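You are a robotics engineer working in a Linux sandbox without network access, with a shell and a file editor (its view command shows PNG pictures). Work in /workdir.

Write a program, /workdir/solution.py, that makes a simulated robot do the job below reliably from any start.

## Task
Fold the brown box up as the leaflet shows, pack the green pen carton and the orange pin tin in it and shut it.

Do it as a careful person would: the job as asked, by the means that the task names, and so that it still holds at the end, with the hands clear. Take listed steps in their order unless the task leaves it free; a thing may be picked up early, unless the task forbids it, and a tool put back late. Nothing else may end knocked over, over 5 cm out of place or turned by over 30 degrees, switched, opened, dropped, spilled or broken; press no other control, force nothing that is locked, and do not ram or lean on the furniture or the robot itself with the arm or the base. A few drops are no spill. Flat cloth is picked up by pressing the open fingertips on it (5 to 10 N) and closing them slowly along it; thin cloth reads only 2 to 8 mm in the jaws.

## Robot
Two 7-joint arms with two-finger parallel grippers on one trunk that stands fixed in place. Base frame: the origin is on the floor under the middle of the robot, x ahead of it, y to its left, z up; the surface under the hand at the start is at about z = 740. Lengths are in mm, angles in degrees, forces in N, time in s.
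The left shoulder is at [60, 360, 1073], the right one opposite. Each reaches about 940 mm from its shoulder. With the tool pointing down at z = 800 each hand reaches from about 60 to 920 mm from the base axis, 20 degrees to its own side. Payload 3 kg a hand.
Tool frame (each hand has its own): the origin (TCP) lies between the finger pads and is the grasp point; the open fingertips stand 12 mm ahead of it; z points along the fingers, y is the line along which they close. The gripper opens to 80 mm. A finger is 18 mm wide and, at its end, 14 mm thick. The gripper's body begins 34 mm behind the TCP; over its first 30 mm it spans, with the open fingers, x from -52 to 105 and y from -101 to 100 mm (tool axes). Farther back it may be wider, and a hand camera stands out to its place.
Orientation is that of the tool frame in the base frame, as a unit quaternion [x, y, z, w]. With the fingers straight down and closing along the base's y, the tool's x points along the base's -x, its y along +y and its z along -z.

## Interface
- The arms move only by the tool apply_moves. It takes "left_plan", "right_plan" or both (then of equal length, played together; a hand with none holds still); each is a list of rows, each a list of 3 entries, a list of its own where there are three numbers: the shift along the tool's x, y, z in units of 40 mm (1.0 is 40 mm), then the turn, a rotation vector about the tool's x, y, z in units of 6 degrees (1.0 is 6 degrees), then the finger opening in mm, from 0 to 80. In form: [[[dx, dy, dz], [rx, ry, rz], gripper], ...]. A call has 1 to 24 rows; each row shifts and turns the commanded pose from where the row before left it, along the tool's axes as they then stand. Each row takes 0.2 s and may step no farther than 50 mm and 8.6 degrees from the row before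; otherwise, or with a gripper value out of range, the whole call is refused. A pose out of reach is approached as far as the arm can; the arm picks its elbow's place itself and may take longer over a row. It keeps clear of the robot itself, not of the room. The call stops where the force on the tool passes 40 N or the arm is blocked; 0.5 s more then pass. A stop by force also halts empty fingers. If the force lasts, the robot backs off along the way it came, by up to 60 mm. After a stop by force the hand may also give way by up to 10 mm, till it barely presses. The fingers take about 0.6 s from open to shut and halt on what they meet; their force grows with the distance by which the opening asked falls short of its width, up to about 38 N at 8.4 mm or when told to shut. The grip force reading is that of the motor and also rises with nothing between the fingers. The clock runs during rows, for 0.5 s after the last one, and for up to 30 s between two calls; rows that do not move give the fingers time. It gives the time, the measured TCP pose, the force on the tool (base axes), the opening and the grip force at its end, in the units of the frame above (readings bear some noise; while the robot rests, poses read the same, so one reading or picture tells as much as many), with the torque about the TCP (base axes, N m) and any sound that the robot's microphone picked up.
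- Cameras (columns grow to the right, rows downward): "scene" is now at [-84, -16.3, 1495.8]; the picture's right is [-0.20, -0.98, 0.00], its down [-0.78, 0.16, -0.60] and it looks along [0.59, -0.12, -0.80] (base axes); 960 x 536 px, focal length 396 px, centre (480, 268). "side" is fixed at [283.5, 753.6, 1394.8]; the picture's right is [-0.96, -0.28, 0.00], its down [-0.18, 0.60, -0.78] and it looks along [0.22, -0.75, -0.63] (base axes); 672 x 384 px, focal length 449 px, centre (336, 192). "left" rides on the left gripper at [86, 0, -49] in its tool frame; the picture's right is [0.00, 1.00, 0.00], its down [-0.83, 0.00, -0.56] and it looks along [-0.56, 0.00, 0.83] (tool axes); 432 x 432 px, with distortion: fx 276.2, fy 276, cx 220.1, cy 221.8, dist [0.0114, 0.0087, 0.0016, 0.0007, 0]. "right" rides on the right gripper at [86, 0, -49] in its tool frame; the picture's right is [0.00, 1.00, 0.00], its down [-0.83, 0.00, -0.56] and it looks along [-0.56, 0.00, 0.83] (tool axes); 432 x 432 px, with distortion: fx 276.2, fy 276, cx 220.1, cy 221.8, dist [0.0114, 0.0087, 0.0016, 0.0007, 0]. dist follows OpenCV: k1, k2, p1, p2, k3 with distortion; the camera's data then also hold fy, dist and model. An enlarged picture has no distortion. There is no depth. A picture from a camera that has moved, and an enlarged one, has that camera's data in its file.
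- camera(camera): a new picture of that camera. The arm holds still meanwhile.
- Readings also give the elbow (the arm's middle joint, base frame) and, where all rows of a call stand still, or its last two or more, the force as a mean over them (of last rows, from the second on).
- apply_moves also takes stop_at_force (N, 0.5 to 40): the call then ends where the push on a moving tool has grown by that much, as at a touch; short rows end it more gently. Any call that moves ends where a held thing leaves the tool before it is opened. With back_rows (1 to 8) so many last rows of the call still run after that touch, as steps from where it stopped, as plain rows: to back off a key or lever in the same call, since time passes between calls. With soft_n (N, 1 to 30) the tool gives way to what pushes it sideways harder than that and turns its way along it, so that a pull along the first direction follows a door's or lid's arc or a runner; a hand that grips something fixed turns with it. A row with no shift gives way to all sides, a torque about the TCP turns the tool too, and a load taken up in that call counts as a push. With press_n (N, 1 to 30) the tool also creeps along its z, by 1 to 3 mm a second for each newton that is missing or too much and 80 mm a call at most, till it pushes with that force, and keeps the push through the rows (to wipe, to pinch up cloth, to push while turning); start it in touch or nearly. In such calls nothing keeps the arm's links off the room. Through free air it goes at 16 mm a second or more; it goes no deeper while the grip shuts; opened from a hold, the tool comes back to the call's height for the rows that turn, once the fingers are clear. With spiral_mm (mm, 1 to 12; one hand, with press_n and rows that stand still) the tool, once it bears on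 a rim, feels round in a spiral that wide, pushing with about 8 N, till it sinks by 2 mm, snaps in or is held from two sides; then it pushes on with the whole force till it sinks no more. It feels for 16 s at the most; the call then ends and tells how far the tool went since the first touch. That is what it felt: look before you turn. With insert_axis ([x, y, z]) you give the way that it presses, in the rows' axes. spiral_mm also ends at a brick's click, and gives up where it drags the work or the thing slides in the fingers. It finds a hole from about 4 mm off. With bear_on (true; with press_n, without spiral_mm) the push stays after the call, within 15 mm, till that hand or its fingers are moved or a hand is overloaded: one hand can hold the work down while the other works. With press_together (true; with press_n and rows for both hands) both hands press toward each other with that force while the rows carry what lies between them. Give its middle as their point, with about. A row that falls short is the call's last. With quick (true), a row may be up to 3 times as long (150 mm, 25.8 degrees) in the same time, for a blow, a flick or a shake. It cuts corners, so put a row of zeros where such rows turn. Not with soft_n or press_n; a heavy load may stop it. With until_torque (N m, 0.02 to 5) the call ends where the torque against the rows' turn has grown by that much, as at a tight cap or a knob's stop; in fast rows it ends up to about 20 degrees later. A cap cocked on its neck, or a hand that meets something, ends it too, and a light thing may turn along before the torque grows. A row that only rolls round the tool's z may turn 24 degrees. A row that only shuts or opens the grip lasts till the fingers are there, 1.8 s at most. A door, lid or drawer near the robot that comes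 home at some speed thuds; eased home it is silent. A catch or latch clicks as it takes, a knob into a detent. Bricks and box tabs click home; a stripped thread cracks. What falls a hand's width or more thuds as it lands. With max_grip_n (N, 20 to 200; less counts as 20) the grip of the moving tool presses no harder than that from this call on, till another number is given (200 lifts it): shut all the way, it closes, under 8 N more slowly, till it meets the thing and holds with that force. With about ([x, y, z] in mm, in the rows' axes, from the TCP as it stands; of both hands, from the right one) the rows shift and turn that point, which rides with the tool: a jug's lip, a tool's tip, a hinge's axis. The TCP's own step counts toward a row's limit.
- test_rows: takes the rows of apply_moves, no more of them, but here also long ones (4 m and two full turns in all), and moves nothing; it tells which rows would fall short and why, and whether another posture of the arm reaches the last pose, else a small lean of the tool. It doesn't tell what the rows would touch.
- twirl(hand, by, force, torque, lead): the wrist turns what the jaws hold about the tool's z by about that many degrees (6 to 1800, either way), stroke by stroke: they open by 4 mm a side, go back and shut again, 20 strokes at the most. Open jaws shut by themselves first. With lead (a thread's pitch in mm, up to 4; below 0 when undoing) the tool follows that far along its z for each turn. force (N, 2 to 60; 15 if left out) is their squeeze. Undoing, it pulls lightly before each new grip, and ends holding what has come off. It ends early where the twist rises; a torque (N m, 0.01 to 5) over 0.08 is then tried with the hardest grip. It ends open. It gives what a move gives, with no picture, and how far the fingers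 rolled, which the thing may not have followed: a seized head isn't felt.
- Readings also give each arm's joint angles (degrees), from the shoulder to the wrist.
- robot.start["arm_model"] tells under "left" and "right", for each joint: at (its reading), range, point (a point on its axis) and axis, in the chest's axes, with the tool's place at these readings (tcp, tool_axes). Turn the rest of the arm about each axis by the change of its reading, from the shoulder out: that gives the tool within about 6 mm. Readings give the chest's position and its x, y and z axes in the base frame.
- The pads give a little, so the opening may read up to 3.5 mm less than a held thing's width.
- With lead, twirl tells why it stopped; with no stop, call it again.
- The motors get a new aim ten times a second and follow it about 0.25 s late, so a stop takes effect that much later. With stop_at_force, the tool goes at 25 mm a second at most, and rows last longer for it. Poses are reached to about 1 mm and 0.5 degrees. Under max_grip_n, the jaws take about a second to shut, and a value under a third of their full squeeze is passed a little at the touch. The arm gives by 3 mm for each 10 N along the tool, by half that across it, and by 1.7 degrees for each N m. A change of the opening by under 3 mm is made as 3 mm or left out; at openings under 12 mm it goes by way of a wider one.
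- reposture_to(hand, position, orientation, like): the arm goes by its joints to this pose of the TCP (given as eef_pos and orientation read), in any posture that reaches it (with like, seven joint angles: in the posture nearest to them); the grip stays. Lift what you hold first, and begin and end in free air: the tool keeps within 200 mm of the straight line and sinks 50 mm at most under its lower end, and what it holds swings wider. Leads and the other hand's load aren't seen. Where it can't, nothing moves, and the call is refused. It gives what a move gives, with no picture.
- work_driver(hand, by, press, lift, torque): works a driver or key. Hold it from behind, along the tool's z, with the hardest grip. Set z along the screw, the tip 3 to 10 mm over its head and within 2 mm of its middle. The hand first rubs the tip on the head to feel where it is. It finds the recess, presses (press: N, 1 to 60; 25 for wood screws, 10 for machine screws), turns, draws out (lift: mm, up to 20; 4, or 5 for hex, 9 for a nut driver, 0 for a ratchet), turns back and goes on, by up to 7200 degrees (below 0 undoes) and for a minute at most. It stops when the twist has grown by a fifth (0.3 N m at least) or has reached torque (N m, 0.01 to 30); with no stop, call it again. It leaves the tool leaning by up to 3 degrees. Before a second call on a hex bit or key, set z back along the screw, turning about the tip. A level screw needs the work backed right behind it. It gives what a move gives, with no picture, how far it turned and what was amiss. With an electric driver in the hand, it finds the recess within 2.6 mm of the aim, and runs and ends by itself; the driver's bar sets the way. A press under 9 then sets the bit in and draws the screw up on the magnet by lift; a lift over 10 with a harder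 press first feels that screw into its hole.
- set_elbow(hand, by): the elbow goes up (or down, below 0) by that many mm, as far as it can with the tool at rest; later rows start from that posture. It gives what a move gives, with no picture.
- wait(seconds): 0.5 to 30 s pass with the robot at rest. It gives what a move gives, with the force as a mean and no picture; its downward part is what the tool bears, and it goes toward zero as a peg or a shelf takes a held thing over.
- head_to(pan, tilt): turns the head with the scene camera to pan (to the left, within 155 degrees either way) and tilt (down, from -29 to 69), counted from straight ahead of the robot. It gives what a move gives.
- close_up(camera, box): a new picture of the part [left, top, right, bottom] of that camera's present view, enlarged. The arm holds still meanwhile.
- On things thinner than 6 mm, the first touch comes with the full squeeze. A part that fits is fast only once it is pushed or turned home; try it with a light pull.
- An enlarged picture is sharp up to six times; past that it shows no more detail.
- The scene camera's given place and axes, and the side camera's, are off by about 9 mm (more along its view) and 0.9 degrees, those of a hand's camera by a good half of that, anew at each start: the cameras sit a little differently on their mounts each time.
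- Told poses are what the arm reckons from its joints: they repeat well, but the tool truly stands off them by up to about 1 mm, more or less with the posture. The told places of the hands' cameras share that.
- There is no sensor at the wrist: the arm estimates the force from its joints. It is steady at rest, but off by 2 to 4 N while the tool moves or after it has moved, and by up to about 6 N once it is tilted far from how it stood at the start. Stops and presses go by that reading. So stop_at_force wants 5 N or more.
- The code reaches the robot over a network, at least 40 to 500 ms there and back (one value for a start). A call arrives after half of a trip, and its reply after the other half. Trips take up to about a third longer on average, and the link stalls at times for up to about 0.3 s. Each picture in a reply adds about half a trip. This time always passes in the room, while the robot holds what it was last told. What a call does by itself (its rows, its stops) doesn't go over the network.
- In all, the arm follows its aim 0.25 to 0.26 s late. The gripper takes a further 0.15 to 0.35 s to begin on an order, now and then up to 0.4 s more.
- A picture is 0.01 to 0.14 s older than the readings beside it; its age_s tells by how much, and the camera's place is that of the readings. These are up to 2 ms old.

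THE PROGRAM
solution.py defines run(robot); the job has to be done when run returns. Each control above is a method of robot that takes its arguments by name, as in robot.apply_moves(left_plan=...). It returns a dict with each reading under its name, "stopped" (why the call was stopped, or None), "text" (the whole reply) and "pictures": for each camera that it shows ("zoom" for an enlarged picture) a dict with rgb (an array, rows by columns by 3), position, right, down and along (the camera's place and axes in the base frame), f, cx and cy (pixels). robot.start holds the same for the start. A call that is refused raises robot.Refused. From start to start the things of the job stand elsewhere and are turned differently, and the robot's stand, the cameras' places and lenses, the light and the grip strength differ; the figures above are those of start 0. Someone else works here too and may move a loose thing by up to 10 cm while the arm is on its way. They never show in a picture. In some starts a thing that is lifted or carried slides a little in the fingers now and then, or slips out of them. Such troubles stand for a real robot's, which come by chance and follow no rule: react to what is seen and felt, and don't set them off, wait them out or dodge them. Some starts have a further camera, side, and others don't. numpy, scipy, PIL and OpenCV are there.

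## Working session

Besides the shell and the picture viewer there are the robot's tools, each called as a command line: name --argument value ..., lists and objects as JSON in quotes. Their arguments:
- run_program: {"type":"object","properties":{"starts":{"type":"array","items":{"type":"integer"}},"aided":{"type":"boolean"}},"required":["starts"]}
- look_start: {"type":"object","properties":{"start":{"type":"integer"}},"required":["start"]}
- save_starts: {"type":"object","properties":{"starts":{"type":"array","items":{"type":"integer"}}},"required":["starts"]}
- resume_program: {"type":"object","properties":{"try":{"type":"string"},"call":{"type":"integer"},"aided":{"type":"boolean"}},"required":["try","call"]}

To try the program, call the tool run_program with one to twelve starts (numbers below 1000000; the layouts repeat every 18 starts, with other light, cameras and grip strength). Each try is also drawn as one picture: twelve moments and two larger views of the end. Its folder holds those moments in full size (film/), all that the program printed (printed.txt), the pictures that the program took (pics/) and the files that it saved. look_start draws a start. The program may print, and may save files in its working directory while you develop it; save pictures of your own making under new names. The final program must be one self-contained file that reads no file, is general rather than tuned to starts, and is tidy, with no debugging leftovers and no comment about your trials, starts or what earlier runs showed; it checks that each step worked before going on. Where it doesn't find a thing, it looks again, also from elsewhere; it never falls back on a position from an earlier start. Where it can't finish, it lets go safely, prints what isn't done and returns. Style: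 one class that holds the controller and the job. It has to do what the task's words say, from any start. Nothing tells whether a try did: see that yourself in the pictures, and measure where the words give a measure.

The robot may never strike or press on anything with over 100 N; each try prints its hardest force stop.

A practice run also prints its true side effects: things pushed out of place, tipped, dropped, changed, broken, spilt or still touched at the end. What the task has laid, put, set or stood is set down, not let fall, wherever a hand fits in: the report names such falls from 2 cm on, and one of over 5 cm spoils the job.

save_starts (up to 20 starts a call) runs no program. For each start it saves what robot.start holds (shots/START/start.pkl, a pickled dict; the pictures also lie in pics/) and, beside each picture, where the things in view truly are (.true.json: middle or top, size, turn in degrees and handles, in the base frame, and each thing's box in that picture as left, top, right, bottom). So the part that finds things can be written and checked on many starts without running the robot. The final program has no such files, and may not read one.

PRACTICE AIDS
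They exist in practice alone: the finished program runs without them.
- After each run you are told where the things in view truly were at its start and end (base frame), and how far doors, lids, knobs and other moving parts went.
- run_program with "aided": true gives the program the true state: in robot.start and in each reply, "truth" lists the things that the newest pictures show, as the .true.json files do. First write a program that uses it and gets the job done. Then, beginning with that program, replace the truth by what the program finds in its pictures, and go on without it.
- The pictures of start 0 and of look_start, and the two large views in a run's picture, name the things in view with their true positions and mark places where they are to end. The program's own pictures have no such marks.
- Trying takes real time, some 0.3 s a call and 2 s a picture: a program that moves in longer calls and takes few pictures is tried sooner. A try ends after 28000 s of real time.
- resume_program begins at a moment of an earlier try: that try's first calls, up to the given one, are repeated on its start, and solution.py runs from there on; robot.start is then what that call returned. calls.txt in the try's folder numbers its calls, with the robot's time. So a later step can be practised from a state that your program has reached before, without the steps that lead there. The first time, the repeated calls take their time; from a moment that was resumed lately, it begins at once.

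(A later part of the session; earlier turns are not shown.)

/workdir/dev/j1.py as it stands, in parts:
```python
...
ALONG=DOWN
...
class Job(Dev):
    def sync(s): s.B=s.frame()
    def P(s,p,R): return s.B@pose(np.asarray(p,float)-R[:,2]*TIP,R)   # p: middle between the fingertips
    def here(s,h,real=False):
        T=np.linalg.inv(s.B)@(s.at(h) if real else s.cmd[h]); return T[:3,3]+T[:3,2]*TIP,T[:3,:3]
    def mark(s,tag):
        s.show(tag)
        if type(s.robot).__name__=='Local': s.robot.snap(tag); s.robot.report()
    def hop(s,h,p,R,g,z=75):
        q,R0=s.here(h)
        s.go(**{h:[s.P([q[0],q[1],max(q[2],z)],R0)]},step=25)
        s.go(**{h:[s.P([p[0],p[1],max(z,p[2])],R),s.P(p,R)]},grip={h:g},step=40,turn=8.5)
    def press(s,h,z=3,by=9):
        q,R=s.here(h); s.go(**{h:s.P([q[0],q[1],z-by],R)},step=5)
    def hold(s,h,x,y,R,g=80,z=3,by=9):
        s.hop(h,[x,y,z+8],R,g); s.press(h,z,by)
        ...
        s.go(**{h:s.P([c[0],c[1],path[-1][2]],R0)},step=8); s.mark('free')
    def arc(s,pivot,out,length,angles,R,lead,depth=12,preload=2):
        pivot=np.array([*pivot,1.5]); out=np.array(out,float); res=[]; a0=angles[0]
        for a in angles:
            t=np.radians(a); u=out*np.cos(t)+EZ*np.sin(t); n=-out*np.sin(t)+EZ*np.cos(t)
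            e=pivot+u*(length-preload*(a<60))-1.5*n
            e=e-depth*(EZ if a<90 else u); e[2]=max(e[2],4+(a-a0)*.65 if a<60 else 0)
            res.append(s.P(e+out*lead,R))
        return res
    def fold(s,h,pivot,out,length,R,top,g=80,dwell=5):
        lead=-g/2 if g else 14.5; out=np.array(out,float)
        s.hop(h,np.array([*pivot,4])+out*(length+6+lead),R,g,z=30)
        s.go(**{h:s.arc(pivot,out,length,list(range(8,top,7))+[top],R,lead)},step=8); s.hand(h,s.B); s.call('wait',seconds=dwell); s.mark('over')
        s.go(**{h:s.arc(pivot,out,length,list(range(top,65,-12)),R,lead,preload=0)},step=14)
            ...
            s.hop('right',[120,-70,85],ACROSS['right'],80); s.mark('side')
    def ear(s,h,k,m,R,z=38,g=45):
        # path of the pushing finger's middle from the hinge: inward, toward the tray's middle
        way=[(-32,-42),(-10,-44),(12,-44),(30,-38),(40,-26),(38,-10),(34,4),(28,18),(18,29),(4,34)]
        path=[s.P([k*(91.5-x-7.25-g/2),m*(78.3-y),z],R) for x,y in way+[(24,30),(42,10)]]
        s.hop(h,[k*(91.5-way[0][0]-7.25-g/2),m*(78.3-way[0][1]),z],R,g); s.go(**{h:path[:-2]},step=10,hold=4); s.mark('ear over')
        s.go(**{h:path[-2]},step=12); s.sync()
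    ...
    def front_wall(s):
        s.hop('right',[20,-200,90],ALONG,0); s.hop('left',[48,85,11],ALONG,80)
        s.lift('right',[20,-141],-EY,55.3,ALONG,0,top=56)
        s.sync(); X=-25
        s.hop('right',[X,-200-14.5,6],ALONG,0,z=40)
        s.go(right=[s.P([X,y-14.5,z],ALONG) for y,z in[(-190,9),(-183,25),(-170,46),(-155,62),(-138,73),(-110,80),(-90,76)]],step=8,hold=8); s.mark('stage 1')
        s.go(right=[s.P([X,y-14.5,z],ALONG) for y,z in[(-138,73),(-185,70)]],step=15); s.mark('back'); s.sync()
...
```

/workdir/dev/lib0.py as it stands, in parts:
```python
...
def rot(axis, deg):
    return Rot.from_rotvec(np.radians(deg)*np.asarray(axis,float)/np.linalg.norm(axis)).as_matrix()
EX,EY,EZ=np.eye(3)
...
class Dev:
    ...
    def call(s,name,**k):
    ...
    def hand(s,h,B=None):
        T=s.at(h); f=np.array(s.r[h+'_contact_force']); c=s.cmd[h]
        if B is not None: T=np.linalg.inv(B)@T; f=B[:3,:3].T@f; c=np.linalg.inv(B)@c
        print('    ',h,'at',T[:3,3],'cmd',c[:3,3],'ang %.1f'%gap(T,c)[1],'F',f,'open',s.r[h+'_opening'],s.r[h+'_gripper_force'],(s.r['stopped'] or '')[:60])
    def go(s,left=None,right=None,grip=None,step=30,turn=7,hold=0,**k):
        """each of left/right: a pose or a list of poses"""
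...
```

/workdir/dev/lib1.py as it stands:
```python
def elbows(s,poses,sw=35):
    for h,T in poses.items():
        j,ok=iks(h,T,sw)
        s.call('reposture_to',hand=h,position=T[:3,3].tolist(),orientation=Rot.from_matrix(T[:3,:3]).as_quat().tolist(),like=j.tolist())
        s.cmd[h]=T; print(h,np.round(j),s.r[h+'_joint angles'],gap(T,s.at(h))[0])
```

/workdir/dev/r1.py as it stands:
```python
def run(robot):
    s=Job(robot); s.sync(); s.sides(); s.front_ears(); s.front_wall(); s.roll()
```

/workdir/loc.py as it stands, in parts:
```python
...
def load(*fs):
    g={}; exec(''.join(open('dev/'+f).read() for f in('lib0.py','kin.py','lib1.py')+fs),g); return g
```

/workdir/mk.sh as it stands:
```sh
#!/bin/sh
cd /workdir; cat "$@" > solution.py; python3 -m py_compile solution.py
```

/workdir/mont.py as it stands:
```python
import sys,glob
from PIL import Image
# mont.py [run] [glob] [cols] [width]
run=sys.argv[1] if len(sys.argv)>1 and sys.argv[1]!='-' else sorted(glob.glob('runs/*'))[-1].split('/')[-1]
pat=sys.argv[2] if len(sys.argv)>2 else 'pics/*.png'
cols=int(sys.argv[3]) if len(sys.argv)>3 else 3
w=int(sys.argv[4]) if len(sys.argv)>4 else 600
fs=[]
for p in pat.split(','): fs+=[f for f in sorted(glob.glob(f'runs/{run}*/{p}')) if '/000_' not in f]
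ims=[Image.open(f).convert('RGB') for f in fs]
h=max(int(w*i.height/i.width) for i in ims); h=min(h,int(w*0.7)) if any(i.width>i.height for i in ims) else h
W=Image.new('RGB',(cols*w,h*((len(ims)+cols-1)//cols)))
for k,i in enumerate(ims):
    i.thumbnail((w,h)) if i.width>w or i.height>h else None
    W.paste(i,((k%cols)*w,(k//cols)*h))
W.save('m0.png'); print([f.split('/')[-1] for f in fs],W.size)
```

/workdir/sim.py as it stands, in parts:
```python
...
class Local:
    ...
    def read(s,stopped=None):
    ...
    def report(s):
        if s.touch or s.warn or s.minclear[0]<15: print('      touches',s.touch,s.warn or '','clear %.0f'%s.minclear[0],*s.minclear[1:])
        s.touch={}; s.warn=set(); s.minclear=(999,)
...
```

```bash
cd /workdir && cat loc.py t1.py && cat dev/kin.py
```

```text
import sim,time,sys
def load(*fs):
    g={}; exec(''.join(open('dev/'+f).read() for f in('lib0.py','kin.py','lib1.py')+fs),g); return g
from loc import *
g=load('j1.py'); A={'left side':83,'right side':83,'left front ear':-9,'right front ear':-9}
r=sim.Local(500,80,0,mut=.3,mu=.3,angles=A); s=g['Job'](r); s.sync(); g['elbows'](s,dict(left=s.P([45,150,150],g['ALONG']),right=s.P([-110,-150,150],g['ACROSS']['right'])))
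s.front_ears(); s.front_wall(); s.roll()
sim.draw(r.frames[4:],'m0.png',views=((-170,12),),cols=4,centre=(0,-90,60),scale=1.1)
DH=[(0,0,333),(0,-90,0),(0,90,316),(82.5,90,0),(-82.5,-90,384),(0,90,0),(88,90,0)]
LIM=np.array([[-164,164],[-99,99],[-164,164],[6,174],[-164,164],[-33,179],[-209,119.]])
SG=np.array([1,1,1,-1,1,-1,1.]); OF=np.array([0,0,0,0,0,180,45.])
MIR=np.diag([1,-1,1,1.])
TOOL=pose([0,0,207],rot(EZ,135))
def links(h,j):
    T=pose([60,-360,740],np.eye(3)); out=[]
    for (a,al,d),q in zip(DH,np.radians(SG*j+OF)):
        ca,sa=np.cos(np.radians(al)),np.sin(np.radians(al)); c,s=np.cos(q),np.sin(q)
        T=T@np.array([[c,-s,0,a],[s*ca,c*ca,-sa,-sa*d],[s*sa,c*sa,ca,ca*d],[0,0,0,1]]); out.append(T)
    out.append(T@TOOL)
    if h=='left': out=[MIR@T for T in out]
    return out
def fk(h,j):
    T=links(h,j)[-1]
    return T@MIR if h=='left' else T
# capsules: link, a, b, radius
CAPS={'l4':(3,[0,0,0],[-82,110,0],62),'fore':(4,[0,0,-260],[0,10,-190],58),'br':(4,[0,45,-170],[0,80,-30],38),'disc':(4,[0,45,0],[0,80,0],50),
 'l6':(5,[0,0,-5],[0,0,15],46),'l6b':(5,[0,0,10],[80,10,0],44),'m7':(5,[88,-20,0],[88,45,0],44),'l7':(7,[0,0,-150],[0,0,-120],44),'pil':(7,[0,0,-128],[0,-60,-128],28),
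 'h1':(7,[0,-80,-56],[0,80,-56],24),'h2':(7,[0,-72,-85],[0,72,-85],32),'blk':(7,[-38,0,-56],[-38,0,-85],18),'cam':(7,[93,0,-59],[93,0,-59.1],21),'stalk':(7,[90,0,-65],[30,0,-105],8),'fin':(7,[0,0,0],[0,0,-30],17)}
def caps(h,j):
    Ls=links(h,j); A=[];Bs=[];R=[]
    for l,a,b,r in CAPS.values():
        A.append(Ls[l][:3,:3]@a+Ls[l][:3,3]);Bs.append(Ls[l][:3,:3]@b+Ls[l][:3,3]);R.append(r)
    return np.array(A),np.array(Bs),np.array(R)
def segdist(A,B,C,D):
    A,B=A[:,None],B[:,None];u=B-A;v=D-C;w=A-C
    a=(u*u).sum(-1);b=(u*v).sum(-1);c=(v*v).sum(-1);d=(u*w).sum(-1);e=(v*w).sum(-1)
    s=np.clip((b*e-c*d)/np.maximum(a*c-b*b,1e-9),0,1);t=np.clip((b*s+e)/c,0,1);s=np.clip((b*t-d)/a,0,1)
    return np.linalg.norm(w+u*s[...,None]-v*t[...,None],axis=-1)
def clear(jl,jr):
    A,B,R=caps('left',jl);C,D,S=caps('right',jr)
    M=segdist(A,B,C,D)-R[:,None]-S; i,k=np.unravel_index(M.argmin(),M.shape); N=list(CAPS)
    return M.min(),N[i],N[k]
def jac(h,j):
    Ls=links(h,j);p=Ls[-1][:3,3];sg=SG*(-1 if h=='left' else 1)
    Z=np.array([L[:3,2]*s for L,s in zip(Ls[:7],sg)]);O=np.array([L[:3,3] for L in Ls[:7]])
    return np.vstack([np.cross(Z,p-O).T/300,Z.T])
def ik(h,T,j,it=30):
    j=np.array(j,float)
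    for _ in range(it):
        F=fk(h,j);e=np.r_[(T[:3,3]-F[:3,3])/300,Rot.from_matrix(T[:3,:3]@F[:3,:3].T).as_rotvec()]
        if np.abs(e).max()<3e-4: return j,True
        J=jac(h,j);d=J.T@np.linalg.solve(J@J.T+1e-4*np.eye(6),e);d*=min(1,.3/np.abs(d).max())
        j=np.clip(j+np.degrees(d),LIM[:,0],LIM[:,1])
    return j,False
def ik3(h,T,j3,j0=None):
    p=T[:3,3]; az=np.degrees(np.arctan2((p[1]+360) if h=='right' else (360-p[1]),p[0]-60))
    x=T[:3,0]; yaw=np.degrees(np.arctan2(-x[1],-x[0]))*(1 if h=='right' else -1); yaw=(yaw+70)%360-70
    j=np.array([az,30,0,130,0,25,az-yaw]) if j0 is None else np.array(j0,float)
    j,ok=ik(h,T,j)
    for _ in range(60):
        e=j3-j[2]
        if abs(e)<.5: break
        n=np.linalg.svd(jac(h,j))[2][-1]; n*=np.sign(n[2]*e)
        j,ok=ik(h,T,np.clip(j+n*min(6,abs(e)/max(abs(n[2]),.2)),LIM[:,0],LIM[:,1]))
    return j,ok
def swivel(h,j):
    Ls=links('right',j); S,E,W=Ls[1][:3,3],Ls[3][:3,3],Ls[4][:3,3]
    d=(W-S)/np.linalg.norm(W-S); out=np.cross(d,EZ); out/=np.linalg.norm(out); up=np.cross(out,d)
    return np.degrees(np.arctan2((E-S)@out,(E-S)@up))
def iks(h,T,sw,j0=None):
    p=T[:3,3]; az=np.degrees(np.arctan2((p[1]+360) if h=='right' else (360-p[1]),p[0]-60))
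    x=T[:3,0]; yaw=np.degrees(np.arctan2(-x[1],-x[0]))*(1 if h=='right' else -1); yaw=(yaw+70)%360-70
    j=np.array([az-30,45,40,120,-40,35,az-yaw+25]) if j0 is None else np.array(j0,float)
    for _ in range(60):
        F=fk(h,j);s0=swivel(h,j);e=np.r_[(T[:3,3]-F[:3,3])/300,Rot.from_matrix(T[:3,:3]@F[:3,:3].T).as_rotvec(),np.radians(sw-s0)*.3]
        if np.abs(e).max()<3e-4: return j,True
        g=np.array([swivel(h,j+d*.01)-s0 for d in np.eye(7)[:4]]+[0,0,0])*100*.3
        J=np.vstack([jac(h,j),g]);d=J.T@np.linalg.solve(J@J.T+1e-4*np.eye(7),e);d*=min(1,.25/np.abs(d).max())
        j=np.clip(j+np.degrees(d),LIM[:,0],LIM[:,1])
    return j,False
```

```bash
cd /workdir && python3 - <<'E'
import json,glob
for i in range(18):
    T={}
    for f in glob.glob(f'shots/{i}/pics/*.true.json'):
        d=json.load(open(f)); d=d if isinstance(d,list) else d.get('things',d)
        for t in d: T[t['name']]=t
    f=lambda n:(' '.join('%d'%v for v in T[n].get('centre',[0,0])[:2])+' /%d'%T[n].get('yaw',0)) if n in T else '-'
    print(i,'|',f('brown box'),'|',f('green pen carton'),'|',f('orange pin tin'),'|',f('box leaflet'),'|',len(glob.glob(f'shots/{i}/pics/*side.png')))
E
cat > dev/r3.py <<'E'
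def lift(s,h,name,pivot,out,length,R,lead,tilt,spin=0,top=40):
    pivot=np.array([*pivot,1.5]); out=np.array(out,float); ax=np.cross(out,EZ); R0=rot(ax,tilt)@R
    c=pivot+out*(length+5+lead); c[2]=-.3
    s.go(**{h:[s.P([c[0],c[1],80],R0),s.P(c+5*EZ,R0)]},grip={h:0},step=30)
    aim=c-out*13; s.go(**{h:[s.P(c,R0),s.P(aim,R0)]},step=3)
    q=s.here(h,True)[0]; lag=(q-aim)@out; r=length-lag; res=[]; a0=0
    for a in(12,24,top):
        s.go(**{h:[s.P(aim+r*(out*(np.cos(t)-1)+EZ*np.sin(t))+(rot(ax,spin*np.degrees(t))@out-out)*lead,rot(ax,spin*np.degrees(t))@R0) for t in np.radians(np.linspace(a0,a,5)[1:])]}); a0=a
        res.append('%.0f(%.1f)'%(s.T[name]['now'],np.linalg.norm(s.here(h,True)[0]-s.here(h)[0])))
    q2,R1=s.here(h); s.go(**{h:[s.P([c[0],c[1],q2[2]],R0),s.P([c[0],c[1],80],R0)]},step=20)
    print(name,tilt,spin,'z%.1f lag%.1f'%(q[2],lag),*res,'rest',s.T[name]['now'])
def run(robot):
    s=Job(robot); s.sync(); x0=s.T['brown box']['centre']
    V=[(-2,0),(2,0),(2,.6),(-8,0)]; v=int(x0[0]+x0[1])%4
    elbows(s,dict(left=s.P([55,150,150],ALONG),right=s.P([-155,-100,150],ALONG)))
    for i,(k,name) in enumerate([(-1,'left side'),(1,'right side')]):
        s.go(right=s.P([s.here('right')[0][0],-150,80],ALONG)); s.sync(); s.hold('left',-50*k,100,ALONG); s.go(right=s.P([160*k,-150,80],ALONG))
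        lift(s,'right',name,[k*91.5,-20],k*EX,55.2,ALONG,8.75,*V[(v+i)%4])
    s.go(right=s.P([160,-220,80],ALONG)); s.sync(); s.hold('left',0,60,ALONG)
    lift(s,'right','inner wall',[0,-143.4],-EY,52.9,ALONG,14.5,*V[(v+2)%4])
E
./mk.sh dev/lib0.py dev/kin.py dev/lib1.py dev/j1.py dev/r3.py
cat > t4.py <<'E'
from loc import *
g=load('j1.py','r3.py'); r=sim.Local(493,136,8,mut=.3,mu=.3); g['run'](r); r.report()
E
python3 t4.py
```

```text
0 | 574 65 /-14 | 402 -190 /144 | 562 -185 /175 | - | 1
1 | 479 23 /1 | 638 -214 /41 | 756 -207 /170 | 852 182 /-82 | 1
2 | 463 215 /-18 | 331 -44 /-58 | 500 -65 /-158 | - | 1
3 | 418 165 /2 | 498 -8 /-163 | 511 -100 /87 | 850 298 /-77 | 1
4 | 413 92 /-17 | 379 -244 /-30 | 516 -177 /-36 | 720 52 /-93 | 1
5 | 493 136 /8 | 496 -169 /150 | 679 -115 /-70 | - | 1
6 | 535 147 /23 | 533 -15 /-170 | 704 22 /-156 | - | 1
7 | 574 239 /0 | 522 -152 /-51 | 551 -39 /173 | - | 1
8 | 538 124 /-23 | 481 -225 /102 | 741 -204 /16 | - | 1
9 | 372 118 /0 | 333 -199 /-70 | 494 -201 /127 | 820 38 /-81 | 1
10 | 418 260 /-17 | 424 -39 /-98 | 518 -19 /-121 | - | 1
11 | 427 126 /6 | 414 -157 /171 | 575 -66 /-119 | 721 205 /-91 | 1
12 | 441 186 /-11 | 420 -125 /-156 | 622 -49 /139 | 766 269 /-105 | 1
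13 | 410 121 /-18 | 497 -132 /-155 | 640 -177 /-40 | 779 276 /-71 | 1
14 | 580 28 /-13 | 502 -152 /168 | 712 -192 /134 | - | 1
15 | 449 3 /-20 | 443 -193 /-118 | 616 -180 /-162 | 893 15 /-102 | 1
16 | 478 103 /-8 | 551 -151 /-4 | 674 -100 /89 | 845 168 /-94 | 1
17 | 448 276 /-13 | 404 -44 /102 | 624 46 /79 | - | 1
left [-76.  35.  83. 139. -50.  48.  51.] [-76.5, 35.2, 82.8, 139.1, -50.0, 48.3, 51.1] 0.0123968861561347
right [-32.  35.  82. 138. -50.  48.  79.] [-31.5, 35.3, 81.8, 138.2, -49.8, 48.4, 78.6] 0.025795448194468735
left side 2 0 z0.3 lag4.4 11(4.3) 23(4.3) 40(3.7) rest 16.0
right side 2 0.6 z0.3 lag4.4 11(4.2) 22(4.2) 38(4.5) rest 15.1
inner wall -8 0 z2.0 lag1.9 0(0.0) 0(0.1) 0(0.0) rest 0.0
```

```bash
cd /workdir && sed -i 's/c\[2\]=-.3$/c[2]=-.6+lead*abs(np.sin(np.radians(tilt)))/' dev/r3.py && ./mk.sh dev/lib0.py dev/kin.py dev/lib1.py dev/j1.py dev/r3.py && python3 t4.py | tail -3
```

```text
left side 2 0 z0.3 lag4.4 11(4.3) 23(4.3) 40(3.7) rest 16.0
right side 2 0.6 z0.3 lag4.4 11(4.2) 22(4.2) 38(4.5) rest 15.1
inner wall -8 0 z2.0 lag0.3 0(0.0) 0(0.0) 0(0.1) rest 0.0
```

run_program --starts '[5,9,1]' --aided true

```text
start 5: the program ran to its end; ended at 67 s after 34 calls; force stops 1, the hardest at 40 N; side effects: sbox is still touched; sbox back is still touched; picture: runs/026_start5/film.png
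truly, at the start (base frame, mm): brown box middle [493.0, 136.0, 742.0], turned 8.0 degrees; green pen carton middle [496.0, -169.0, 749.0], turned 150.0 degrees; brown box inside top [493.0, 138.0, 743.0], turned 8.0 degrees; orange pin tin middle [679.0, -115.0, 749.0], turned -70.0 degrees; brown box inner wall middle [518.0, -33.0, 742.0], turned to 0.0 degrees (shut 90.0, open 0.0); brown box wall top middle [513.0, -3.0, 742.0], turned to -0.0 degrees (shut 90.0, open 0.0); brown box back wall middle [477.0, 244.0, 742.0], turned to -0.1 degrees (shut 90.0, open 0.0); brown box right back ear middle [595.0, 260.0, 742.0], turned to -0.0 degrees (shut 90.0, open 0.0); brown box right side middle [611.0, 154.0, 742.0], turned to -0.0 degrees (shut 90.0, open 0.0); brown box front wall middle [509.0, 28.0, 742.0], turned to 0.0 degrees (shut 90.0, open 0.0); brown box right front ear middle [626.0, 47.0, 742.0], turned to 0.0 degrees (shut 90.0, open 0.0); brown box lid middle [462.0, 347.0, 742.0], turned to 0.1 degrees (shut 90.0, open 0.0); brown box left front ear middle [391.0, 12.0, 742.0], turned to 0.0 degrees (shut 90.0, open 0.0); brown box right lid wing middle [568.0, 366.0, 742.0], turned to -0.0 degrees (shut 90.0, open 0.0); brown box left back ear middle [359.0, 225.0, 742.0], turned to -0.0 degrees (shut 90.0, open 0.0); brown box left side middle [375.0, 119.0, 742.0], turned to -0.0 degrees (shut 90.0, open 0.0)
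truly, at the end (base frame, mm): brown box middle [500.0, 136.0, 741.0], turned 9.0 degrees; green pen carton middle [496.0, -169.0, 749.0], turned 150.0 degrees; brown box inside top [499.0, 137.0, 743.0], turned 9.0 degrees; orange pin tin middle [679.0, -115.0, 749.0], turned -70.0 degrees; brown box back wall middle [484.0, 244.0, 741.0], turned to 0.1 degrees (shut 90.0, open 0.0); brown box inner wall middle [525.0, -33.0, 742.0], turned to -0.0 degrees (shut 90.0, open 0.0); brown box wall top middle [520.0, -3.0, 742.0], turned to -0.0 degrees (shut 90.0, open 0.0); brown box right back ear middle [601.0, 260.0, 748.0], turned to 0.0 degrees (shut 90.0, open 0.0); brown box left back ear middle [366.0, 225.0, 742.0], turned to 0.1 degrees (shut 90.0, open 0.0); brown box right side middle [617.0, 153.0, 748.0], turned to 13.6 degrees (shut 90.0, open 0.0); brown box left side middle [382.0, 118.0, 742.0], turned to 0.2 degrees (shut 90.0, open 0.0); brown box front wall middle [516.0, 28.0, 741.0], turned to -0.0 degrees (shut 90.0, open 0.0); brown box lid middle [468.0, 347.0, 741.0], turned to -0.0 degrees (shut 90.0, open 0.0); brown box left front ear middle [398.0, 12.0, 742.0], turned to 0.0 degrees (shut 90.0, open 0.0); brown box right front ear middle [633.0, 47.0, 748.0], turned to 0.0 degrees (shut 90.0, open 0.0); brown box right lid wing middle [575.0, 366.0, 742.0], turned to 0.1 degrees (shut 90.0, open 0.0)
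truly, parts that move: brown box inner wall turns from 90 (shut) to 0 (open) degrees: 0 at the start, 0 to 0 on the way, -0 at the end; brown box wall top turns from 90 (shut) to 0 (open) degrees: -0 at the start, -0 to -0 on the way, -0 at the end; brown box back wall turns from 90 (shut) to 0 (open) degrees: -0.1 at the start, -0.1 to 0.1 on the way, 0.1 at the end; brown box right back ear turns from 90 (shut) to 0 (open) degrees: -0 at the start, -0 to -0 on the way, 0 at the end; brown box right side turns from 90 (shut) to 0 (open) degrees: -0 at the start, -0 to 37.1 on the way, 13.6 at the end; brown box front wall turns from 90 (shut) to 0 (open) degrees: 0 at the start, 0 to 0 on the way, -0 at the end; brown box right front ear turns from 90 (shut) to 0 (open) degrees: 0 at the start, 0 to 0 on the way, 0 at the end; brown box lid turns from 90 (shut) to 0 (open) degrees: 0.1 at the start, 0 to 0.1 on the way, -0 at the end
left [-76.  35.  83. 139. -50.  48.  51.] [-75.9, 32.8, 82.0, 139.3, -47.3, 46.8, 49.3] 0.23622395254783252
right [-32.  35.  82. 138. -50.  48.  79.] [-31.0, 32.5, 81.1, 138.6, -47.0, 46.5, 77.0] 0.4307491125396444
  STOP#6 stopped in row 4 (left hand): the force on the tool passed its limit at 40 N (the readings [[1.0, 1.0, -1.0], [1.0, 0.0, -0.0]]
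left side 2 0 z0.4 lag0.7 0(0.4) 0(0.4) 0(0.2) rest 0.2
right side 2 0.6 z1.6 lag4.4 11(5.7) 22(5.6) 37(5.6) rest 13.6
inner wall -8 0 z1.9 lag0.5 -0(0.1) -0(0.2) -0(0.2) rest -0.0

start 9: the program ran to its end; ended at 66 s after 34 calls; force stops 0; side effects: sbox is still touched; sbox back is still touched; picture: runs/026_start9/film.png
truly, at the start (base frame, mm): brown box middle [372.0, 118.0, 741.0], turned 0.0 degrees; green pen carton middle [333.0, -199.0, 749.0], turned -70.0 degrees; brown box inside top [372.0, 120.0, 743.0], turned 0.0 degrees; orange pin tin middle [494.0, -201.0, 749.0], turned 127.0 degrees; brown box right back ear middle [491.0, 226.0, 741.0], turned to 0.0 degrees (shut 90.0, open 0.0); brown box right lid wing middle [480.0, 335.0, 741.0], turned to 0.0 degrees (shut 90.0, open 0.0); brown box right side middle [491.0, 119.0, 741.0], turned to 0.0 degrees (shut 90.0, open 0.0); brown box back wall middle [372.0, 228.0, 741.0], turned to -0.0 degrees (shut 90.0, open 0.0); brown box lid middle [371.0, 332.0, 741.0], turned to 0.0 degrees (shut 90.0, open 0.0); brown box inner wall middle [372.0, -52.0, 741.0], turned to -0.0 degrees (shut 90.0, open 0.0); brown box right front ear middle [491.0, 11.0, 741.0], turned to -0.0 degrees (shut 90.0, open 0.0); brown box wall top middle [372.0, -22.0, 741.0], turned to -0.0 degrees (shut 90.0, open 0.0); brown box front wall middle [372.0, 9.0, 741.0], turned to -0.0 degrees (shut 90.0, open 0.0); brown box lid flap middle [371.0, 431.0, 741.0], turned to 0.0 degrees (shut 90.0, open 0.0); box leaflet middle [820.0, 38.0, 873.0], turned -81.0 degrees; brown box left back ear middle [253.0, 226.0, 741.0], turned to 0.0 degrees (shut 90.0, open 0.0)
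truly, at the end (base frame, mm): brown box middle [374.0, 117.0, 741.0], turned 0.0 degrees; green pen carton middle [333.0, -199.0, 749.0], turned -70.0 degrees; brown box inside top [374.0, 119.0, 743.0], turned 0.0 degrees; orange pin tin middle [494.0, -201.0, 749.0], turned 127.0 degrees; brown box back wall middle [373.0, 226.0, 741.0], turned to 0.1 degrees (shut 90.0, open 0.0); brown box inner wall middle [375.0, -54.0, 744.0], turned to 4.9 degrees (shut 90.0, open 0.0); brown box wall top middle [374.0, -23.0, 742.0], turned to 0.1 degrees (shut 90.0, open 0.0); brown box left back ear middle [255.0, 224.0, 746.0], turned to 0.0 degrees (shut 90.0, open 0.0); brown box right back ear middle [492.0, 225.0, 742.0], turned to 0.1 degrees (shut 90.0, open 0.0); brown box left side middle [255.0, 116.0, 746.0], turned to 9.5 degrees (shut 90.0, open 0.0); brown box right side middle [493.0, 118.0, 742.0], turned to 0.1 degrees (shut 90.0, open 0.0); brown box front wall middle [374.0, 8.0, 741.0], turned to -0.0 degrees (shut 90.0, open 0.0); brown box lid middle [373.0, 330.0, 742.0], turned to -0.0 degrees (shut 90.0, open 0.0); brown box left front ear middle [256.0, 9.0, 746.0], turned to -0.0 degrees (shut 90.0, open 0.0); brown box right front ear middle [493.0, 10.0, 742.0], turned to -0.0 degrees (shut 90.0, open 0.0); brown box right lid wing middle [481.0, 334.0, 742.0], turned to 0.2 degrees (shut 90.0, open 0.0)
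truly, parts that move: brown box right back ear turns from 90 (shut) to 0 (open) degrees: 0 at the start, 0 to 0.1 on the way, 0.1 at the end; brown box right lid wing turns from 90 (shut) to 0 (open) degrees: 0 at the start, 0 to 0.2 on the way, 0.2 at the end; brown box right side turns from 90 (shut) to 0 (open) degrees: 0 at the start, 0 to 9.8 on the way, 0.1 at the end; brown box back wall turns from 90 (shut) to 0 (open) degrees: -0 at the start, -0 to 0.1 on the way, 0.1 at the end; brown box lid turns from 90 (shut) to 0 (open) degrees: 0 at the start, 0 to 0 on the way, -0 at the end; brown box inner wall turns from 90 (shut) to 0 (open) degrees: -0 at the start, -0 to 19.6 on the way, 4.9 at the end; brown box right front ear turns from 90 (shut) to 0 (open) degrees: -0 at the start, -0 to -0 on the way, -0 at the end; brown box wall top turns from 90 (shut) to 0 (open) degrees: -0 at the start, -0 to 14.5 on the way, 0.1 at the end
left [-95.  36. 102. 156. -52.  46.  51.] [-95.2, 35.5, 101.5, 155.9, -52.2, 45.9, 50.5] 0.5999999999999659
right [-33.  35.  95. 150. -52.  47. 104.] [-33.6, 33.3, 95.5, 150.6, -50.2, 45.5, 103.0] 0.09999999999999432
left side 2 0.6 z0.4 lag6.2 9(5.5) 18(5.8) 32(5.8) rest 9.5
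right side -8 0 z1.1 lag4.7 10(5.1) -0(1.1) -0(0.4) rest -0.0
inner wall -2 0 z0.4 lag5.2 2(5.4) 10(5.3) 20(6.1) rest 4.9

start 1: the program ran to its end; ended at 58 s after 34 calls; force stops 0; side effects: sbox is still touched; sbox back is still touched; picture: runs/026_start1/film.png
truly, at the start (base frame, mm): brown box middle [479.0, 23.0, 741.0], turned 1.0 degrees; green pen carton middle [638.0, -214.0, 749.0], turned 41.0 degrees; brown box inside top [479.0, 25.0, 743.0], turned 1.0 degrees; orange pin tin middle [756.0, -207.0, 749.0], turned 170.0 degrees; box leaflet middle [852.0, 182.0, 873.0], turned -82.0 degrees; brown box right back ear middle [596.0, 133.0, 741.0], turned to 0.0 degrees (shut 90.0, open 0.0); brown box inner wall middle [483.0, -148.0, 741.0], turned to -0.0 degrees (shut 90.0, open 0.0); brown box right lid wing middle [583.0, 242.0, 741.0], turned to 0.0 degrees (shut 90.0, open 0.0); brown box right side middle [599.0, 25.0, 741.0], turned to -0.0 degrees (shut 90.0, open 0.0); brown box back wall middle [477.0, 132.0, 741.0], turned to -0.0 degrees (shut 90.0, open 0.0); brown box wall top middle [482.0, -117.0, 741.0], turned to -0.0 degrees (shut 90.0, open 0.0); brown box lid middle [475.0, 236.0, 741.0], turned to 0.0 degrees (shut 90.0, open 0.0); brown box right front ear middle [601.0, -82.0, 741.0], turned to -0.0 degrees (shut 90.0, open 0.0); brown box front wall middle [482.0, -86.0, 741.0], turned to -0.0 degrees (shut 90.0, open 0.0); brown box lid flap middle [473.0, 335.0, 741.0], turned to 0.0 degrees (shut 90.0, open 0.0); brown box left front ear middle [363.0, -87.0, 741.0], turned to -0.0 degrees (shut 90.0, open 0.0)
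truly, at the end (base frame, mm): brown box middle [481.0, 22.0, 741.0], turned 1.0 degrees; green pen carton middle [638.0, -214.0, 749.0], turned 41.0 degrees; brown box inside top [481.0, 24.0, 743.0], turned 1.0 degrees; orange pin tin middle [756.0, -207.0, 749.0], turned 170.0 degrees; brown box back wall middle [479.0, 131.0, 741.0], turned to 0.0 degrees (shut 90.0, open 0.0); brown box inner wall middle [484.0, -148.0, 744.0], turned to 4.7 degrees (shut 90.0, open 0.0); brown box wall top middle [484.0, -118.0, 742.0], turned to 0.1 degrees (shut 90.0, open 0.0); brown box left back ear middle [360.0, 128.0, 742.0], turned to 0.1 degrees (shut 90.0, open 0.0); brown box right back ear middle [598.0, 132.0, 742.0], turned to 0.1 degrees (shut 90.0, open 0.0); brown box left side middle [362.0, 20.0, 742.0], turned to 0.2 degrees (shut 90.0, open 0.0); brown box right side middle [600.0, 24.0, 741.0], turned to 0.0 degrees (shut 90.0, open 0.0); brown box front wall middle [483.0, -87.0, 741.0], turned to -0.0 degrees (shut 90.0, open 0.0); brown box lid middle [478.0, 235.0, 742.0], turned to -0.0 degrees (shut 90.0, open 0.0); brown box left front ear middle [364.0, -87.0, 742.0], turned to 0.0 degrees (shut 90.0, open 0.0); brown box right front ear middle [602.0, -83.0, 742.0], turned to 0.0 degrees (shut 90.0, open 0.0); brown box left lid wing middle [369.0, 237.0, 742.0], turned to 0.4 degrees (shut 90.0, open 0.0)
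truly, parts that move: brown box right back ear turns from 90 (shut) to 0 (open) degrees: 0 at the start, 0 to 0.1 on the way, 0.1 at the end; brown box inner wall turns from 90 (shut) to 0 (open) degrees: -0 at the start, -0 to 19.4 on the way, 4.7 at the end; brown box right lid wing turns from 90 (shut) to 0 (open) degrees: 0 at the start, 0 to 0.2 on the way, 0.2 at the end; brown box right side turns from 90 (shut) to 0 (open) degrees: -0 at the start, -0 to 10.6 on the way, 0 at the end; brown box back wall turns from 90 (shut) to 0 (open) degrees: -0 at the start, -0 to -0 on the way, 0 at the end; brown box wall top turns from 90 (shut) to 0 (open) degrees: -0 at the start, -0 to 14.3 on the way, 0.1 at the end; brown box lid turns from 90 (shut) to 0 (open) degrees: 0 at the start, 0 to 0 on the way, -0 at the end; brown box right front ear turns from 90 (shut) to 0 (open) degrees: -0 at the start, -0 to -0 on the way, 0 at the end
left [-55.  36.  76. 132. -49.  50.  56.] [-53.4, 33.0, 74.7, 132.8, -45.7, 47.6, 54.4] 0.43513568120218327
right [-61.  35. 100. 155. -52.  46.  82.] [-61.1, 34.2, 100.5, 154.7, -51.3, 45.3, 81.8] 0.2124043539940454
left side 2 0.6 z-0.4 lag4.1 -0(0.3) -0(0.8) -0(0.8) rest -0.0
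right side -8 0 z1.1 lag4.4 11(5.5) -0(0.9) -0(1.0) rest -0.0
inner wall -2 0 z0.3 lag6.5 2(6.4) 10(6.5) 19(6.6) rest 4.7
```

```bash
cd /workdir && cp dev/j1.py dev/j1_old.py && python3 - <<'E'
t=open('dev/j1.py').read()
a=t.index('    def press('); b=t.index('    def arc(')
t=t[:a]+'''    def touch(s,h,z):
        q,R=s.here(h); s.go(**{h:[s.P([q[0],q[1],z+3],R)]+[s.P([q[0],q[1],z+d],R) for d in(1,-1,-3)]},step=12); return s.here(h,True)[0][2]
    def press(s,h,z=3,by=6.5):
        zc=s.touch(h,z); q,R=s.here(h); s.go(**{h:s.P([q[0],q[1],zc-by],R)},step=2)
    def hold(s,h,x,y,R,g=80,z=3,by=6.5):
        s.hop(h,[x,y,z+8],R,g); s.press(h,z,by)
    def lift(s,h,pivot,out,length,R,lead,top=36,tilt=2,spin=.8,name=None):
        pivot=np.array([*pivot,1.5]); out=np.array(out,float); ax=np.cross(out,EZ); R0=rot(ax,tilt)@R
        c=pivot+out*(length+5+lead)
        for attempt in range(3):
            c[2]=8; s.hop(h,c,R0,0,z=40); c[2]=s.touch(h,.3)-.3
            aim=c-out*13; s.go(**{h:[s.P(c,R0),s.P(aim,R0)]},step=3)
            for _ in range(2):
                lag=(s.here(h,True)[0]-aim)@out
                if lag>4: break
                aim=aim-out*min(6,1.5*(5.3-lag)); s.go(**{h:s.P(aim,R0)},step=3)
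            lag=(s.here(h,True)[0]-aim)@out; r=length-lag
            path=[s.P(aim-out*(lead+r)+rot(ax,t)@out*r+rot(ax,spin*t)@out*lead,rot(ax,spin*t)@R0) for t in(1.5,3,5,8,*range(12,top+1,4))]
            s.go(**{h:path},hold=2); kept=np.linalg.norm(s.here(h,True)[0]-s.here(h)[0])
            print('   z %.1f lag %.1f over %.1f kept %.1f'%(c[2],lag,(c-aim)@out-5,kept),s.T[name]['now'] if name else '')
            q,R1=s.here(h); s.go(**{h:[s.P(q+rot(ax,top)@out*(lag+5),R1),s.P([c[0],c[1],q[2]+5],R0)]},step=8)
            if kept>2.5: return
        raise RuntimeError('no lift')
'''+t[b:]
a=t.index('    def fold('); b=t.index('    def ear(')
t=t[:a]+'''    def fold(s,h,pivot,out,length,R,lead,top,g=0,dwell=5):
        out=np.array(out,float)
        s.hop(h,np.array([*pivot,3])+out*(length+6+lead),R,g,z=30)
        s.go(**{h:s.arc(pivot,out,length,list(range(6,top,7))+[top],R,lead)},step=8); s.hand(h,s.B); s.call('wait',seconds=dwell); s.mark('over')
        s.go(**{h:s.arc(pivot,out,length,list(range(top,65,-12)),R,lead,preload=0)},step=14)
    def sides(s):
        elbows(s,dict(left=s.P([50,150,150],ALONG),right=s.P([-155,-100,150],ALONG)))
        for k in(-1,1):
            s.hop('right',[160*k,-130,80],ALONG,0); s.hold('left',-50*k,105,ALONG)
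            s.lift('right',[k*91.5,-50],k*EX,55.2,ALONG,8.75,name='left side' if k<0 else 'right side'); s.sync()
            s.fold('right',[k*91.5,-50],k*EX,55.2,ALONG,8.75,148); s.hop('right',[k*120,-130,85],ALONG,0); s.mark('side')
'''+t[b:]
t=t.replace("e[2]=max(e[2],4+(a-a0)*.65 if a<60 else 0)","e[2]=max(e[2],3+(a-a0)*.65 if a<60 else 0)")
t=t.replace("s.hop('left',[48,85,11],ALONG,80)\n        s.lift('right',[20,-141],-EY,55.3,ALONG,0,top=56)","s.hold('left',48,85,ALONG)\n        s.lift('right',[20,-141],-EY,55.3,ALONG,14.5,top=56,tilt=-2,spin=.25,name='inner wall')")
open('dev/j1.py','w').write(t)
E
cat > t4.py <<'E'
from loc import *
g=load('j1.py','r1.py'); r=sim.Local(493,136,8,mut=.3,mu=.3); g['run'](r); r.report()
E
python3 t4.py | cut -c1-200; ./mk.sh dev/lib0.py dev/kin.py dev/lib1.py dev/j1.py dev/r1.py
```

```text
left [-77.  35.  84. 140. -50.  48.  51.] [-77.5, 35.1, 83.7, 140.0, -50.1, 48.1, 51.4] 0.03745548287707719
right [-32.  35.  82. 138. -50.  48.  79.] [-31.5, 35.3, 81.8, 138.2, -49.8, 48.4, 78.6] 0.025795448194468735
   z 0.0 lag 4.2 over 10.7 kept 4.0 34.0
     right at [-66.4 -49.8  41.8] cmd [-64.4 -50.   38. ] ang 0.1 F [-5.1  0.4  9.9] open 0.0 0.0 
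#19 t=37.9 over 499,136 10 0 LS=142 LFE=-21 LBE=-24
#22 t=42.6 side 499,136 10 0 LS=82 LFE=-8 LBE=-9
   z 0.0 lag 4.4 over 10.0 kept 4.4 34.2
     right at [ 66.6 -50.3  41.7] cmd [ 64.4 -50.   38. ] ang 0.0 F [ 5.6 -0.6  9.7] open -0.0 -0.0 
#39 t=76.2 over 493,135 8 0 LS=82 LFE=-8 LBE=-9 RS=143 RFE=-30 RBE=-33
#42 t=80.9 side 493,135 8 0 LS=82 LFE=-8 LBE=-9 RS=83 RFE=-13 RBE=-14
#50 t=96.9 ear over 492,136 8 0 LS=63 LFE=161 LBE=-7 RS=83 RFE=-13 RBE=-14
      touches {'left front ear x right/shankp': 1.2}  clear 41 h2 blk
#51 t=98.0 ear 492,136 8 0 LS=79 LFE=148 LBE=-9 RS=83 RFE=-13 RBE=-14
#55 t=107.2 ear over 493,136 8 0 LS=82 LFE=90 LBE=-9 RS=62 RFE=162 RBE=-7
      touches {'right front ear x right/shankm': 1.0}  clear 19 h2 blk
#56 t=108.3 ear 493,136 8 0 LS=82 LFE=90 LBE=-9 RS=79 RFE=149 RBE=-14
   z 0.1 lag 4.8 over 8.0 kept 5.2 43.5
#72 t=139.7 stage 1 492,138 8 0 FW=48 WT=46 IW=44 LS=82 LFE=90 LBE=-9 RS=83 RFE=91 RBE=-14
#73 t=142.0 back 492,138 8 0 FW=23 WT=23 IW=22 LS=82 LFE=90 LBE=-9 RS=83 RFE=91 RBE=-14
#75 t=145.6 B -190 492,138 8 0 FW=20 WT=39 IW=39 LS=82 LFE=90 LBE=-9 RS=83 RFE=91 RBE=-14
#76 t=147.1 B -160 492,138 8 0 FW=26 WT=52 IW=52 LS=82 LFE=90 LBE=-9 RS=83 RFE=91 RBE=-14
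#77 t=148.6 B -135 492,138 8 0 FW=36 WT=65 IW=59 LS=87 LFE=99 LBE=-9 RS=87 RFE=97 RBE=-14
#78 t=149.9 B -115 492,138 8 0 FW=58 WT=59 IW=60 LS=90 LFE=97 LBE=-9 RS=90 RFE=97 RBE=-14
#79 t=151.0 B -100 492,138 8 0 FW=71 WT=58 IW=53 LS=87 LFE=93 LBE=-9 RS=87 RFE=93 RBE=-14
#80 t=152.3 B -84 492,138 8 0 FW=86 WT=48 IW=46 LS=82 LFE=90 LBE=-9 RS=83 RFE=91 RBE=-14
#81 t=154.0 g 48 492,138 8 0 FW=86 WT=54 IW=50 LS=84 LFE=89 LBE=-9 RS=84 RFE=90 RBE=-14
     right at [-25.  -67.2  58.1] cmd [-25.  -66.4  57.4] ang 0.0 F [-0.1 -2.1  1.9] open 48.3 1.2 
#82 t=156.1 g 41 492,138 8 0 FW=87 WT=65 IW=60 LS=87 LFE=89 LBE=-9 RS=87 RFE=89 RBE=-14
     right at [-25.  -67.2  48. ] cmd [-25.  -67.1  46.9] ang 0.1 F [-0.  -0.3  3. ] open 41.3 1.2 
#83 t=158.2 g 30 492,139 8 0 FW=88 WT=76 IW=70 LS=88 LFE=90 LBE=-9 RS=89 RFE=90 RBE=-14
     right at [-25.  -69.6  39. ] cmd [-25.  -70.4  37.8] ang 0.1 F [-0.  2.  3.] open 30.3 1.3 
#84 t=160.1 g 20 492,139 7 0 FW=89 WT=84 IW=82 LS=89 LFE=90 LBE=-9 RS=89 RFE=90 RBE=-14
      touches {}  clear 14 h2 h2
     right at [-25.  -72.9  30.1] cmd [-25.  -74.   29.3] ang 0.1 F [-0.   2.8  2.1] open 20.4 1.9 
   [tabs home]
#85 t=161.8 g 0 492,138 8 0 FW=90 WT=91 IW=91 LS=90 LFE=90 LBE=-9 RS=90 RFE=90 RBE=-14
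      touches {}  clear 14 h2 h2
     right at [-24.9 -78.2  28.7] cmd [-25.  -79.   27.3] ang 0.2 F [0.2 2.1 3.6] open 8.5 35.0 
#88 t=165.7 rolled 492,138 8 0 FW=90 WT=90 IW=90 LS=90 LFE=90 LBE=-9 RS=90 RFE=90 RBE=-14
      touches {}  clear 14 h2 h2
```

run_program --starts '[5]' --aided true

```text
start 5: the program crashed; ended at 57 s after 32 calls; force stops 2, the hardest at 40 N; side effects: sbox lid is still touched; picture: runs/027_start5/film.png
truly, at the start (base frame, mm): brown box middle [493.0, 136.0, 742.0], turned 8.0 degrees; green pen carton middle [496.0, -169.0, 749.0], turned 150.0 degrees; brown box inside top [493.0, 138.0, 743.0], turned 8.0 degrees; orange pin tin middle [679.0, -115.0, 749.0], turned -70.0 degrees; brown box inner wall middle [518.0, -33.0, 742.0], turned to 0.0 degrees (shut 90.0, open 0.0); brown box wall top middle [513.0, -3.0, 742.0], turned to -0.0 degrees (shut 90.0, open 0.0); brown box back wall middle [477.0, 244.0, 742.0], turned to -0.1 degrees (shut 90.0, open 0.0); brown box right back ear middle [595.0, 260.0, 742.0], turned to -0.0 degrees (shut 90.0, open 0.0); brown box right side middle [611.0, 154.0, 742.0], turned to -0.0 degrees (shut 90.0, open 0.0); brown box front wall middle [509.0, 28.0, 742.0], turned to 0.0 degrees (shut 90.0, open 0.0); brown box right front ear middle [626.0, 47.0, 742.0], turned to 0.0 degrees (shut 90.0, open 0.0); brown box lid middle [462.0, 347.0, 742.0], turned to 0.1 degrees (shut 90.0, open 0.0); brown box left front ear middle [391.0, 12.0, 742.0], turned to 0.0 degrees (shut 90.0, open 0.0); brown box right lid wing middle [568.0, 366.0, 742.0], turned to -0.0 degrees (shut 90.0, open 0.0); brown box left back ear middle [359.0, 225.0, 742.0], turned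 to -0.0 degrees (shut 90.0, open 0.0); brown box left side middle [375.0, 119.0, 742.0], turned to -0.0 degrees (shut 90.0, open 0.0)
truly, at the end (base frame, mm): brown box middle [513.0, 141.0, 742.0], turned 11.0 degrees; green pen carton middle [496.0, -169.0, 749.0], turned 150.0 degrees; brown box inside top [512.0, 143.0, 743.0], turned 11.0 degrees; orange pin tin middle [679.0, -115.0, 749.0], turned -70.0 degrees; brown box back wall middle [492.0, 249.0, 741.0], turned to -0.0 degrees (shut 90.0, open 0.0); brown box right back ear middle [609.0, 270.0, 742.0], turned to 0.0 degrees (shut 90.0, open 0.0); brown box left side middle [396.0, 118.0, 742.0], turned to 0.2 degrees (shut 90.0, open 0.0); brown box left front ear middle [417.0, 13.0, 742.0], turned to 0.0 degrees (shut 90.0, open 0.0); brown box lid middle [471.0, 351.0, 741.0], turned to 0.0 degrees (shut 90.0, open 0.0); brown box right side middle [630.0, 164.0, 742.0], turned to 0.0 degrees (shut 90.0, open 0.0); brown box right lid wing middle [577.0, 375.0, 742.0], turned to 0.1 degrees (shut 90.0, open 0.0); brown box left back ear middle [375.0, 224.0, 742.0], turned to 0.0 degrees (shut 90.0, open 0.0); brown box left lid wing middle [365.0, 333.0, 742.0], turned to 0.0 degrees (shut 90.0, open 0.0); brown box front wall middle [534.0, 34.0, 742.0], turned to 0.0 degrees (shut 90.0, open 0.0); brown box wall top middle [540.0, 4.0, 742.0], turned to -0.0 degrees (shut 90.0, open 0.0); brown box lid flap middle [452.0, 448.0, 742.0], turned to 0.0 degrees (shut 90.0, open 0.0)
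truly, parts that move: brown box inner wall turns from 90 (shut) to 0 (open) degrees: 0 at the start, 0 to 0 on the way, -0 at the end; brown box wall top turns from 90 (shut) to 0 (open) degrees: -0 at the start, -0 to -0 on the way, -0 at the end; brown box back wall turns from 90 (shut) to 0 (open) degrees: -0.1 at the start, -0.1 to -0 on the way, -0 at the end; brown box right back ear turns from 90 (shut) to 0 (open) degrees: -0 at the start, -0 to 0.1 on the way, 0 at the end; brown box right side turns from 90 (shut) to 0 (open) degrees: -0 at the start, -0 to 0.1 on the way, 0 at the end; brown box front wall turns from 90 (shut) to 0 (open) degrees: 0 at the start, 0 to 0 on the way, 0 at the end; brown box right front ear turns from 90 (shut) to 0 (open) degrees: 0 at the start, 0 to 0 on the way, 0 at the end; brown box lid turns from 90 (shut) to 0 (open) degrees: 0.1 at the start, 0 to 0.1 on the way, 0 at the end
left [-77.  35.  84. 140. -50.  48.  51.] [-77.0, 32.7, 83.0, 140.2, -47.3, 46.5, 49.6] 0.19663072918310076
right [-32.  35.  82. 138. -50.  48.  79.] [-31.0, 32.7, 81.1, 138.4, -47.0, 46.9, 76.9] 0.9515354296498166
  STOP#11 stopped in row 4 (right hand): the force on the tool passed its limit at 40 N (the reading [[1.0, -1.0, 2.0], [-0.0, -1.0, 0.0]]
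  STOP#13 stopped in row 2 (right hand): the force on the tool passed its limit at 40 N (the reading [[1.0, -1.0, 1.0], [0.0, -1.0, -1.0]]
   z 0.2 lag 1.1 over 20.0 kept 1.0 0.2
   z 0.2 lag 1.0 over 20.0 kept 1.6 0.2
   z 0.1 lag 1.4 over 20.0 kept 1.2 0.2
Traceback (most recent call last):
  File "solution.py", line 250, in run
    s=Job(robot); s.sync(); s.sides(); s.front_ears(); s.front_wall(); s.roll()
                            ~~~~~~~^^
  File "solution.py", line 220, in sides
    s.lift('right',[k*91.5,-50],k*EX,55.2,ALONG,8.75,name='left side' if k<0 else 'right side'); s.sync()
    ~~~~~~^^^^^^^^^^^^^^^^^^^^^^^^^^^^^^^^^^^^^^^^^^^^^^^^^^^^^^^^^^^^^^^^^^^^^^^^^^^^^^^^^^^^^
  File "solution.py", line 202, in lift
    raise RuntimeError('no lift')
RuntimeError: no lift
```

```bash
cd /workdir && sed -n 6,16p runs/027_start5/calls.txt; ls runs/027_start5/film; python3 mont.py 027 'film/0[34]*.png' 2 700
```

```text
6 11.9 s apply_moves
7 13.5 s apply_moves
8 14.7 s apply_moves
9 15.7 s apply_moves
10 17.3 s apply_moves
11 19.1 s apply_moves
12 21.1 s apply_moves
13 22.6 s apply_moves
14 24.0 s apply_moves
15 27.4 s apply_moves
16 29.4 s apply_moves
00_0s.png
01_7s.png
02_12s.png
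03_17s.png
04_23s.png
05_29s.png
06_29s.png
07_35s.png
08_41s.png
09_47s.png
10_55s.png
11_57s.png
['03_17s.png', '04_23s.png'] (1400, 437)
```

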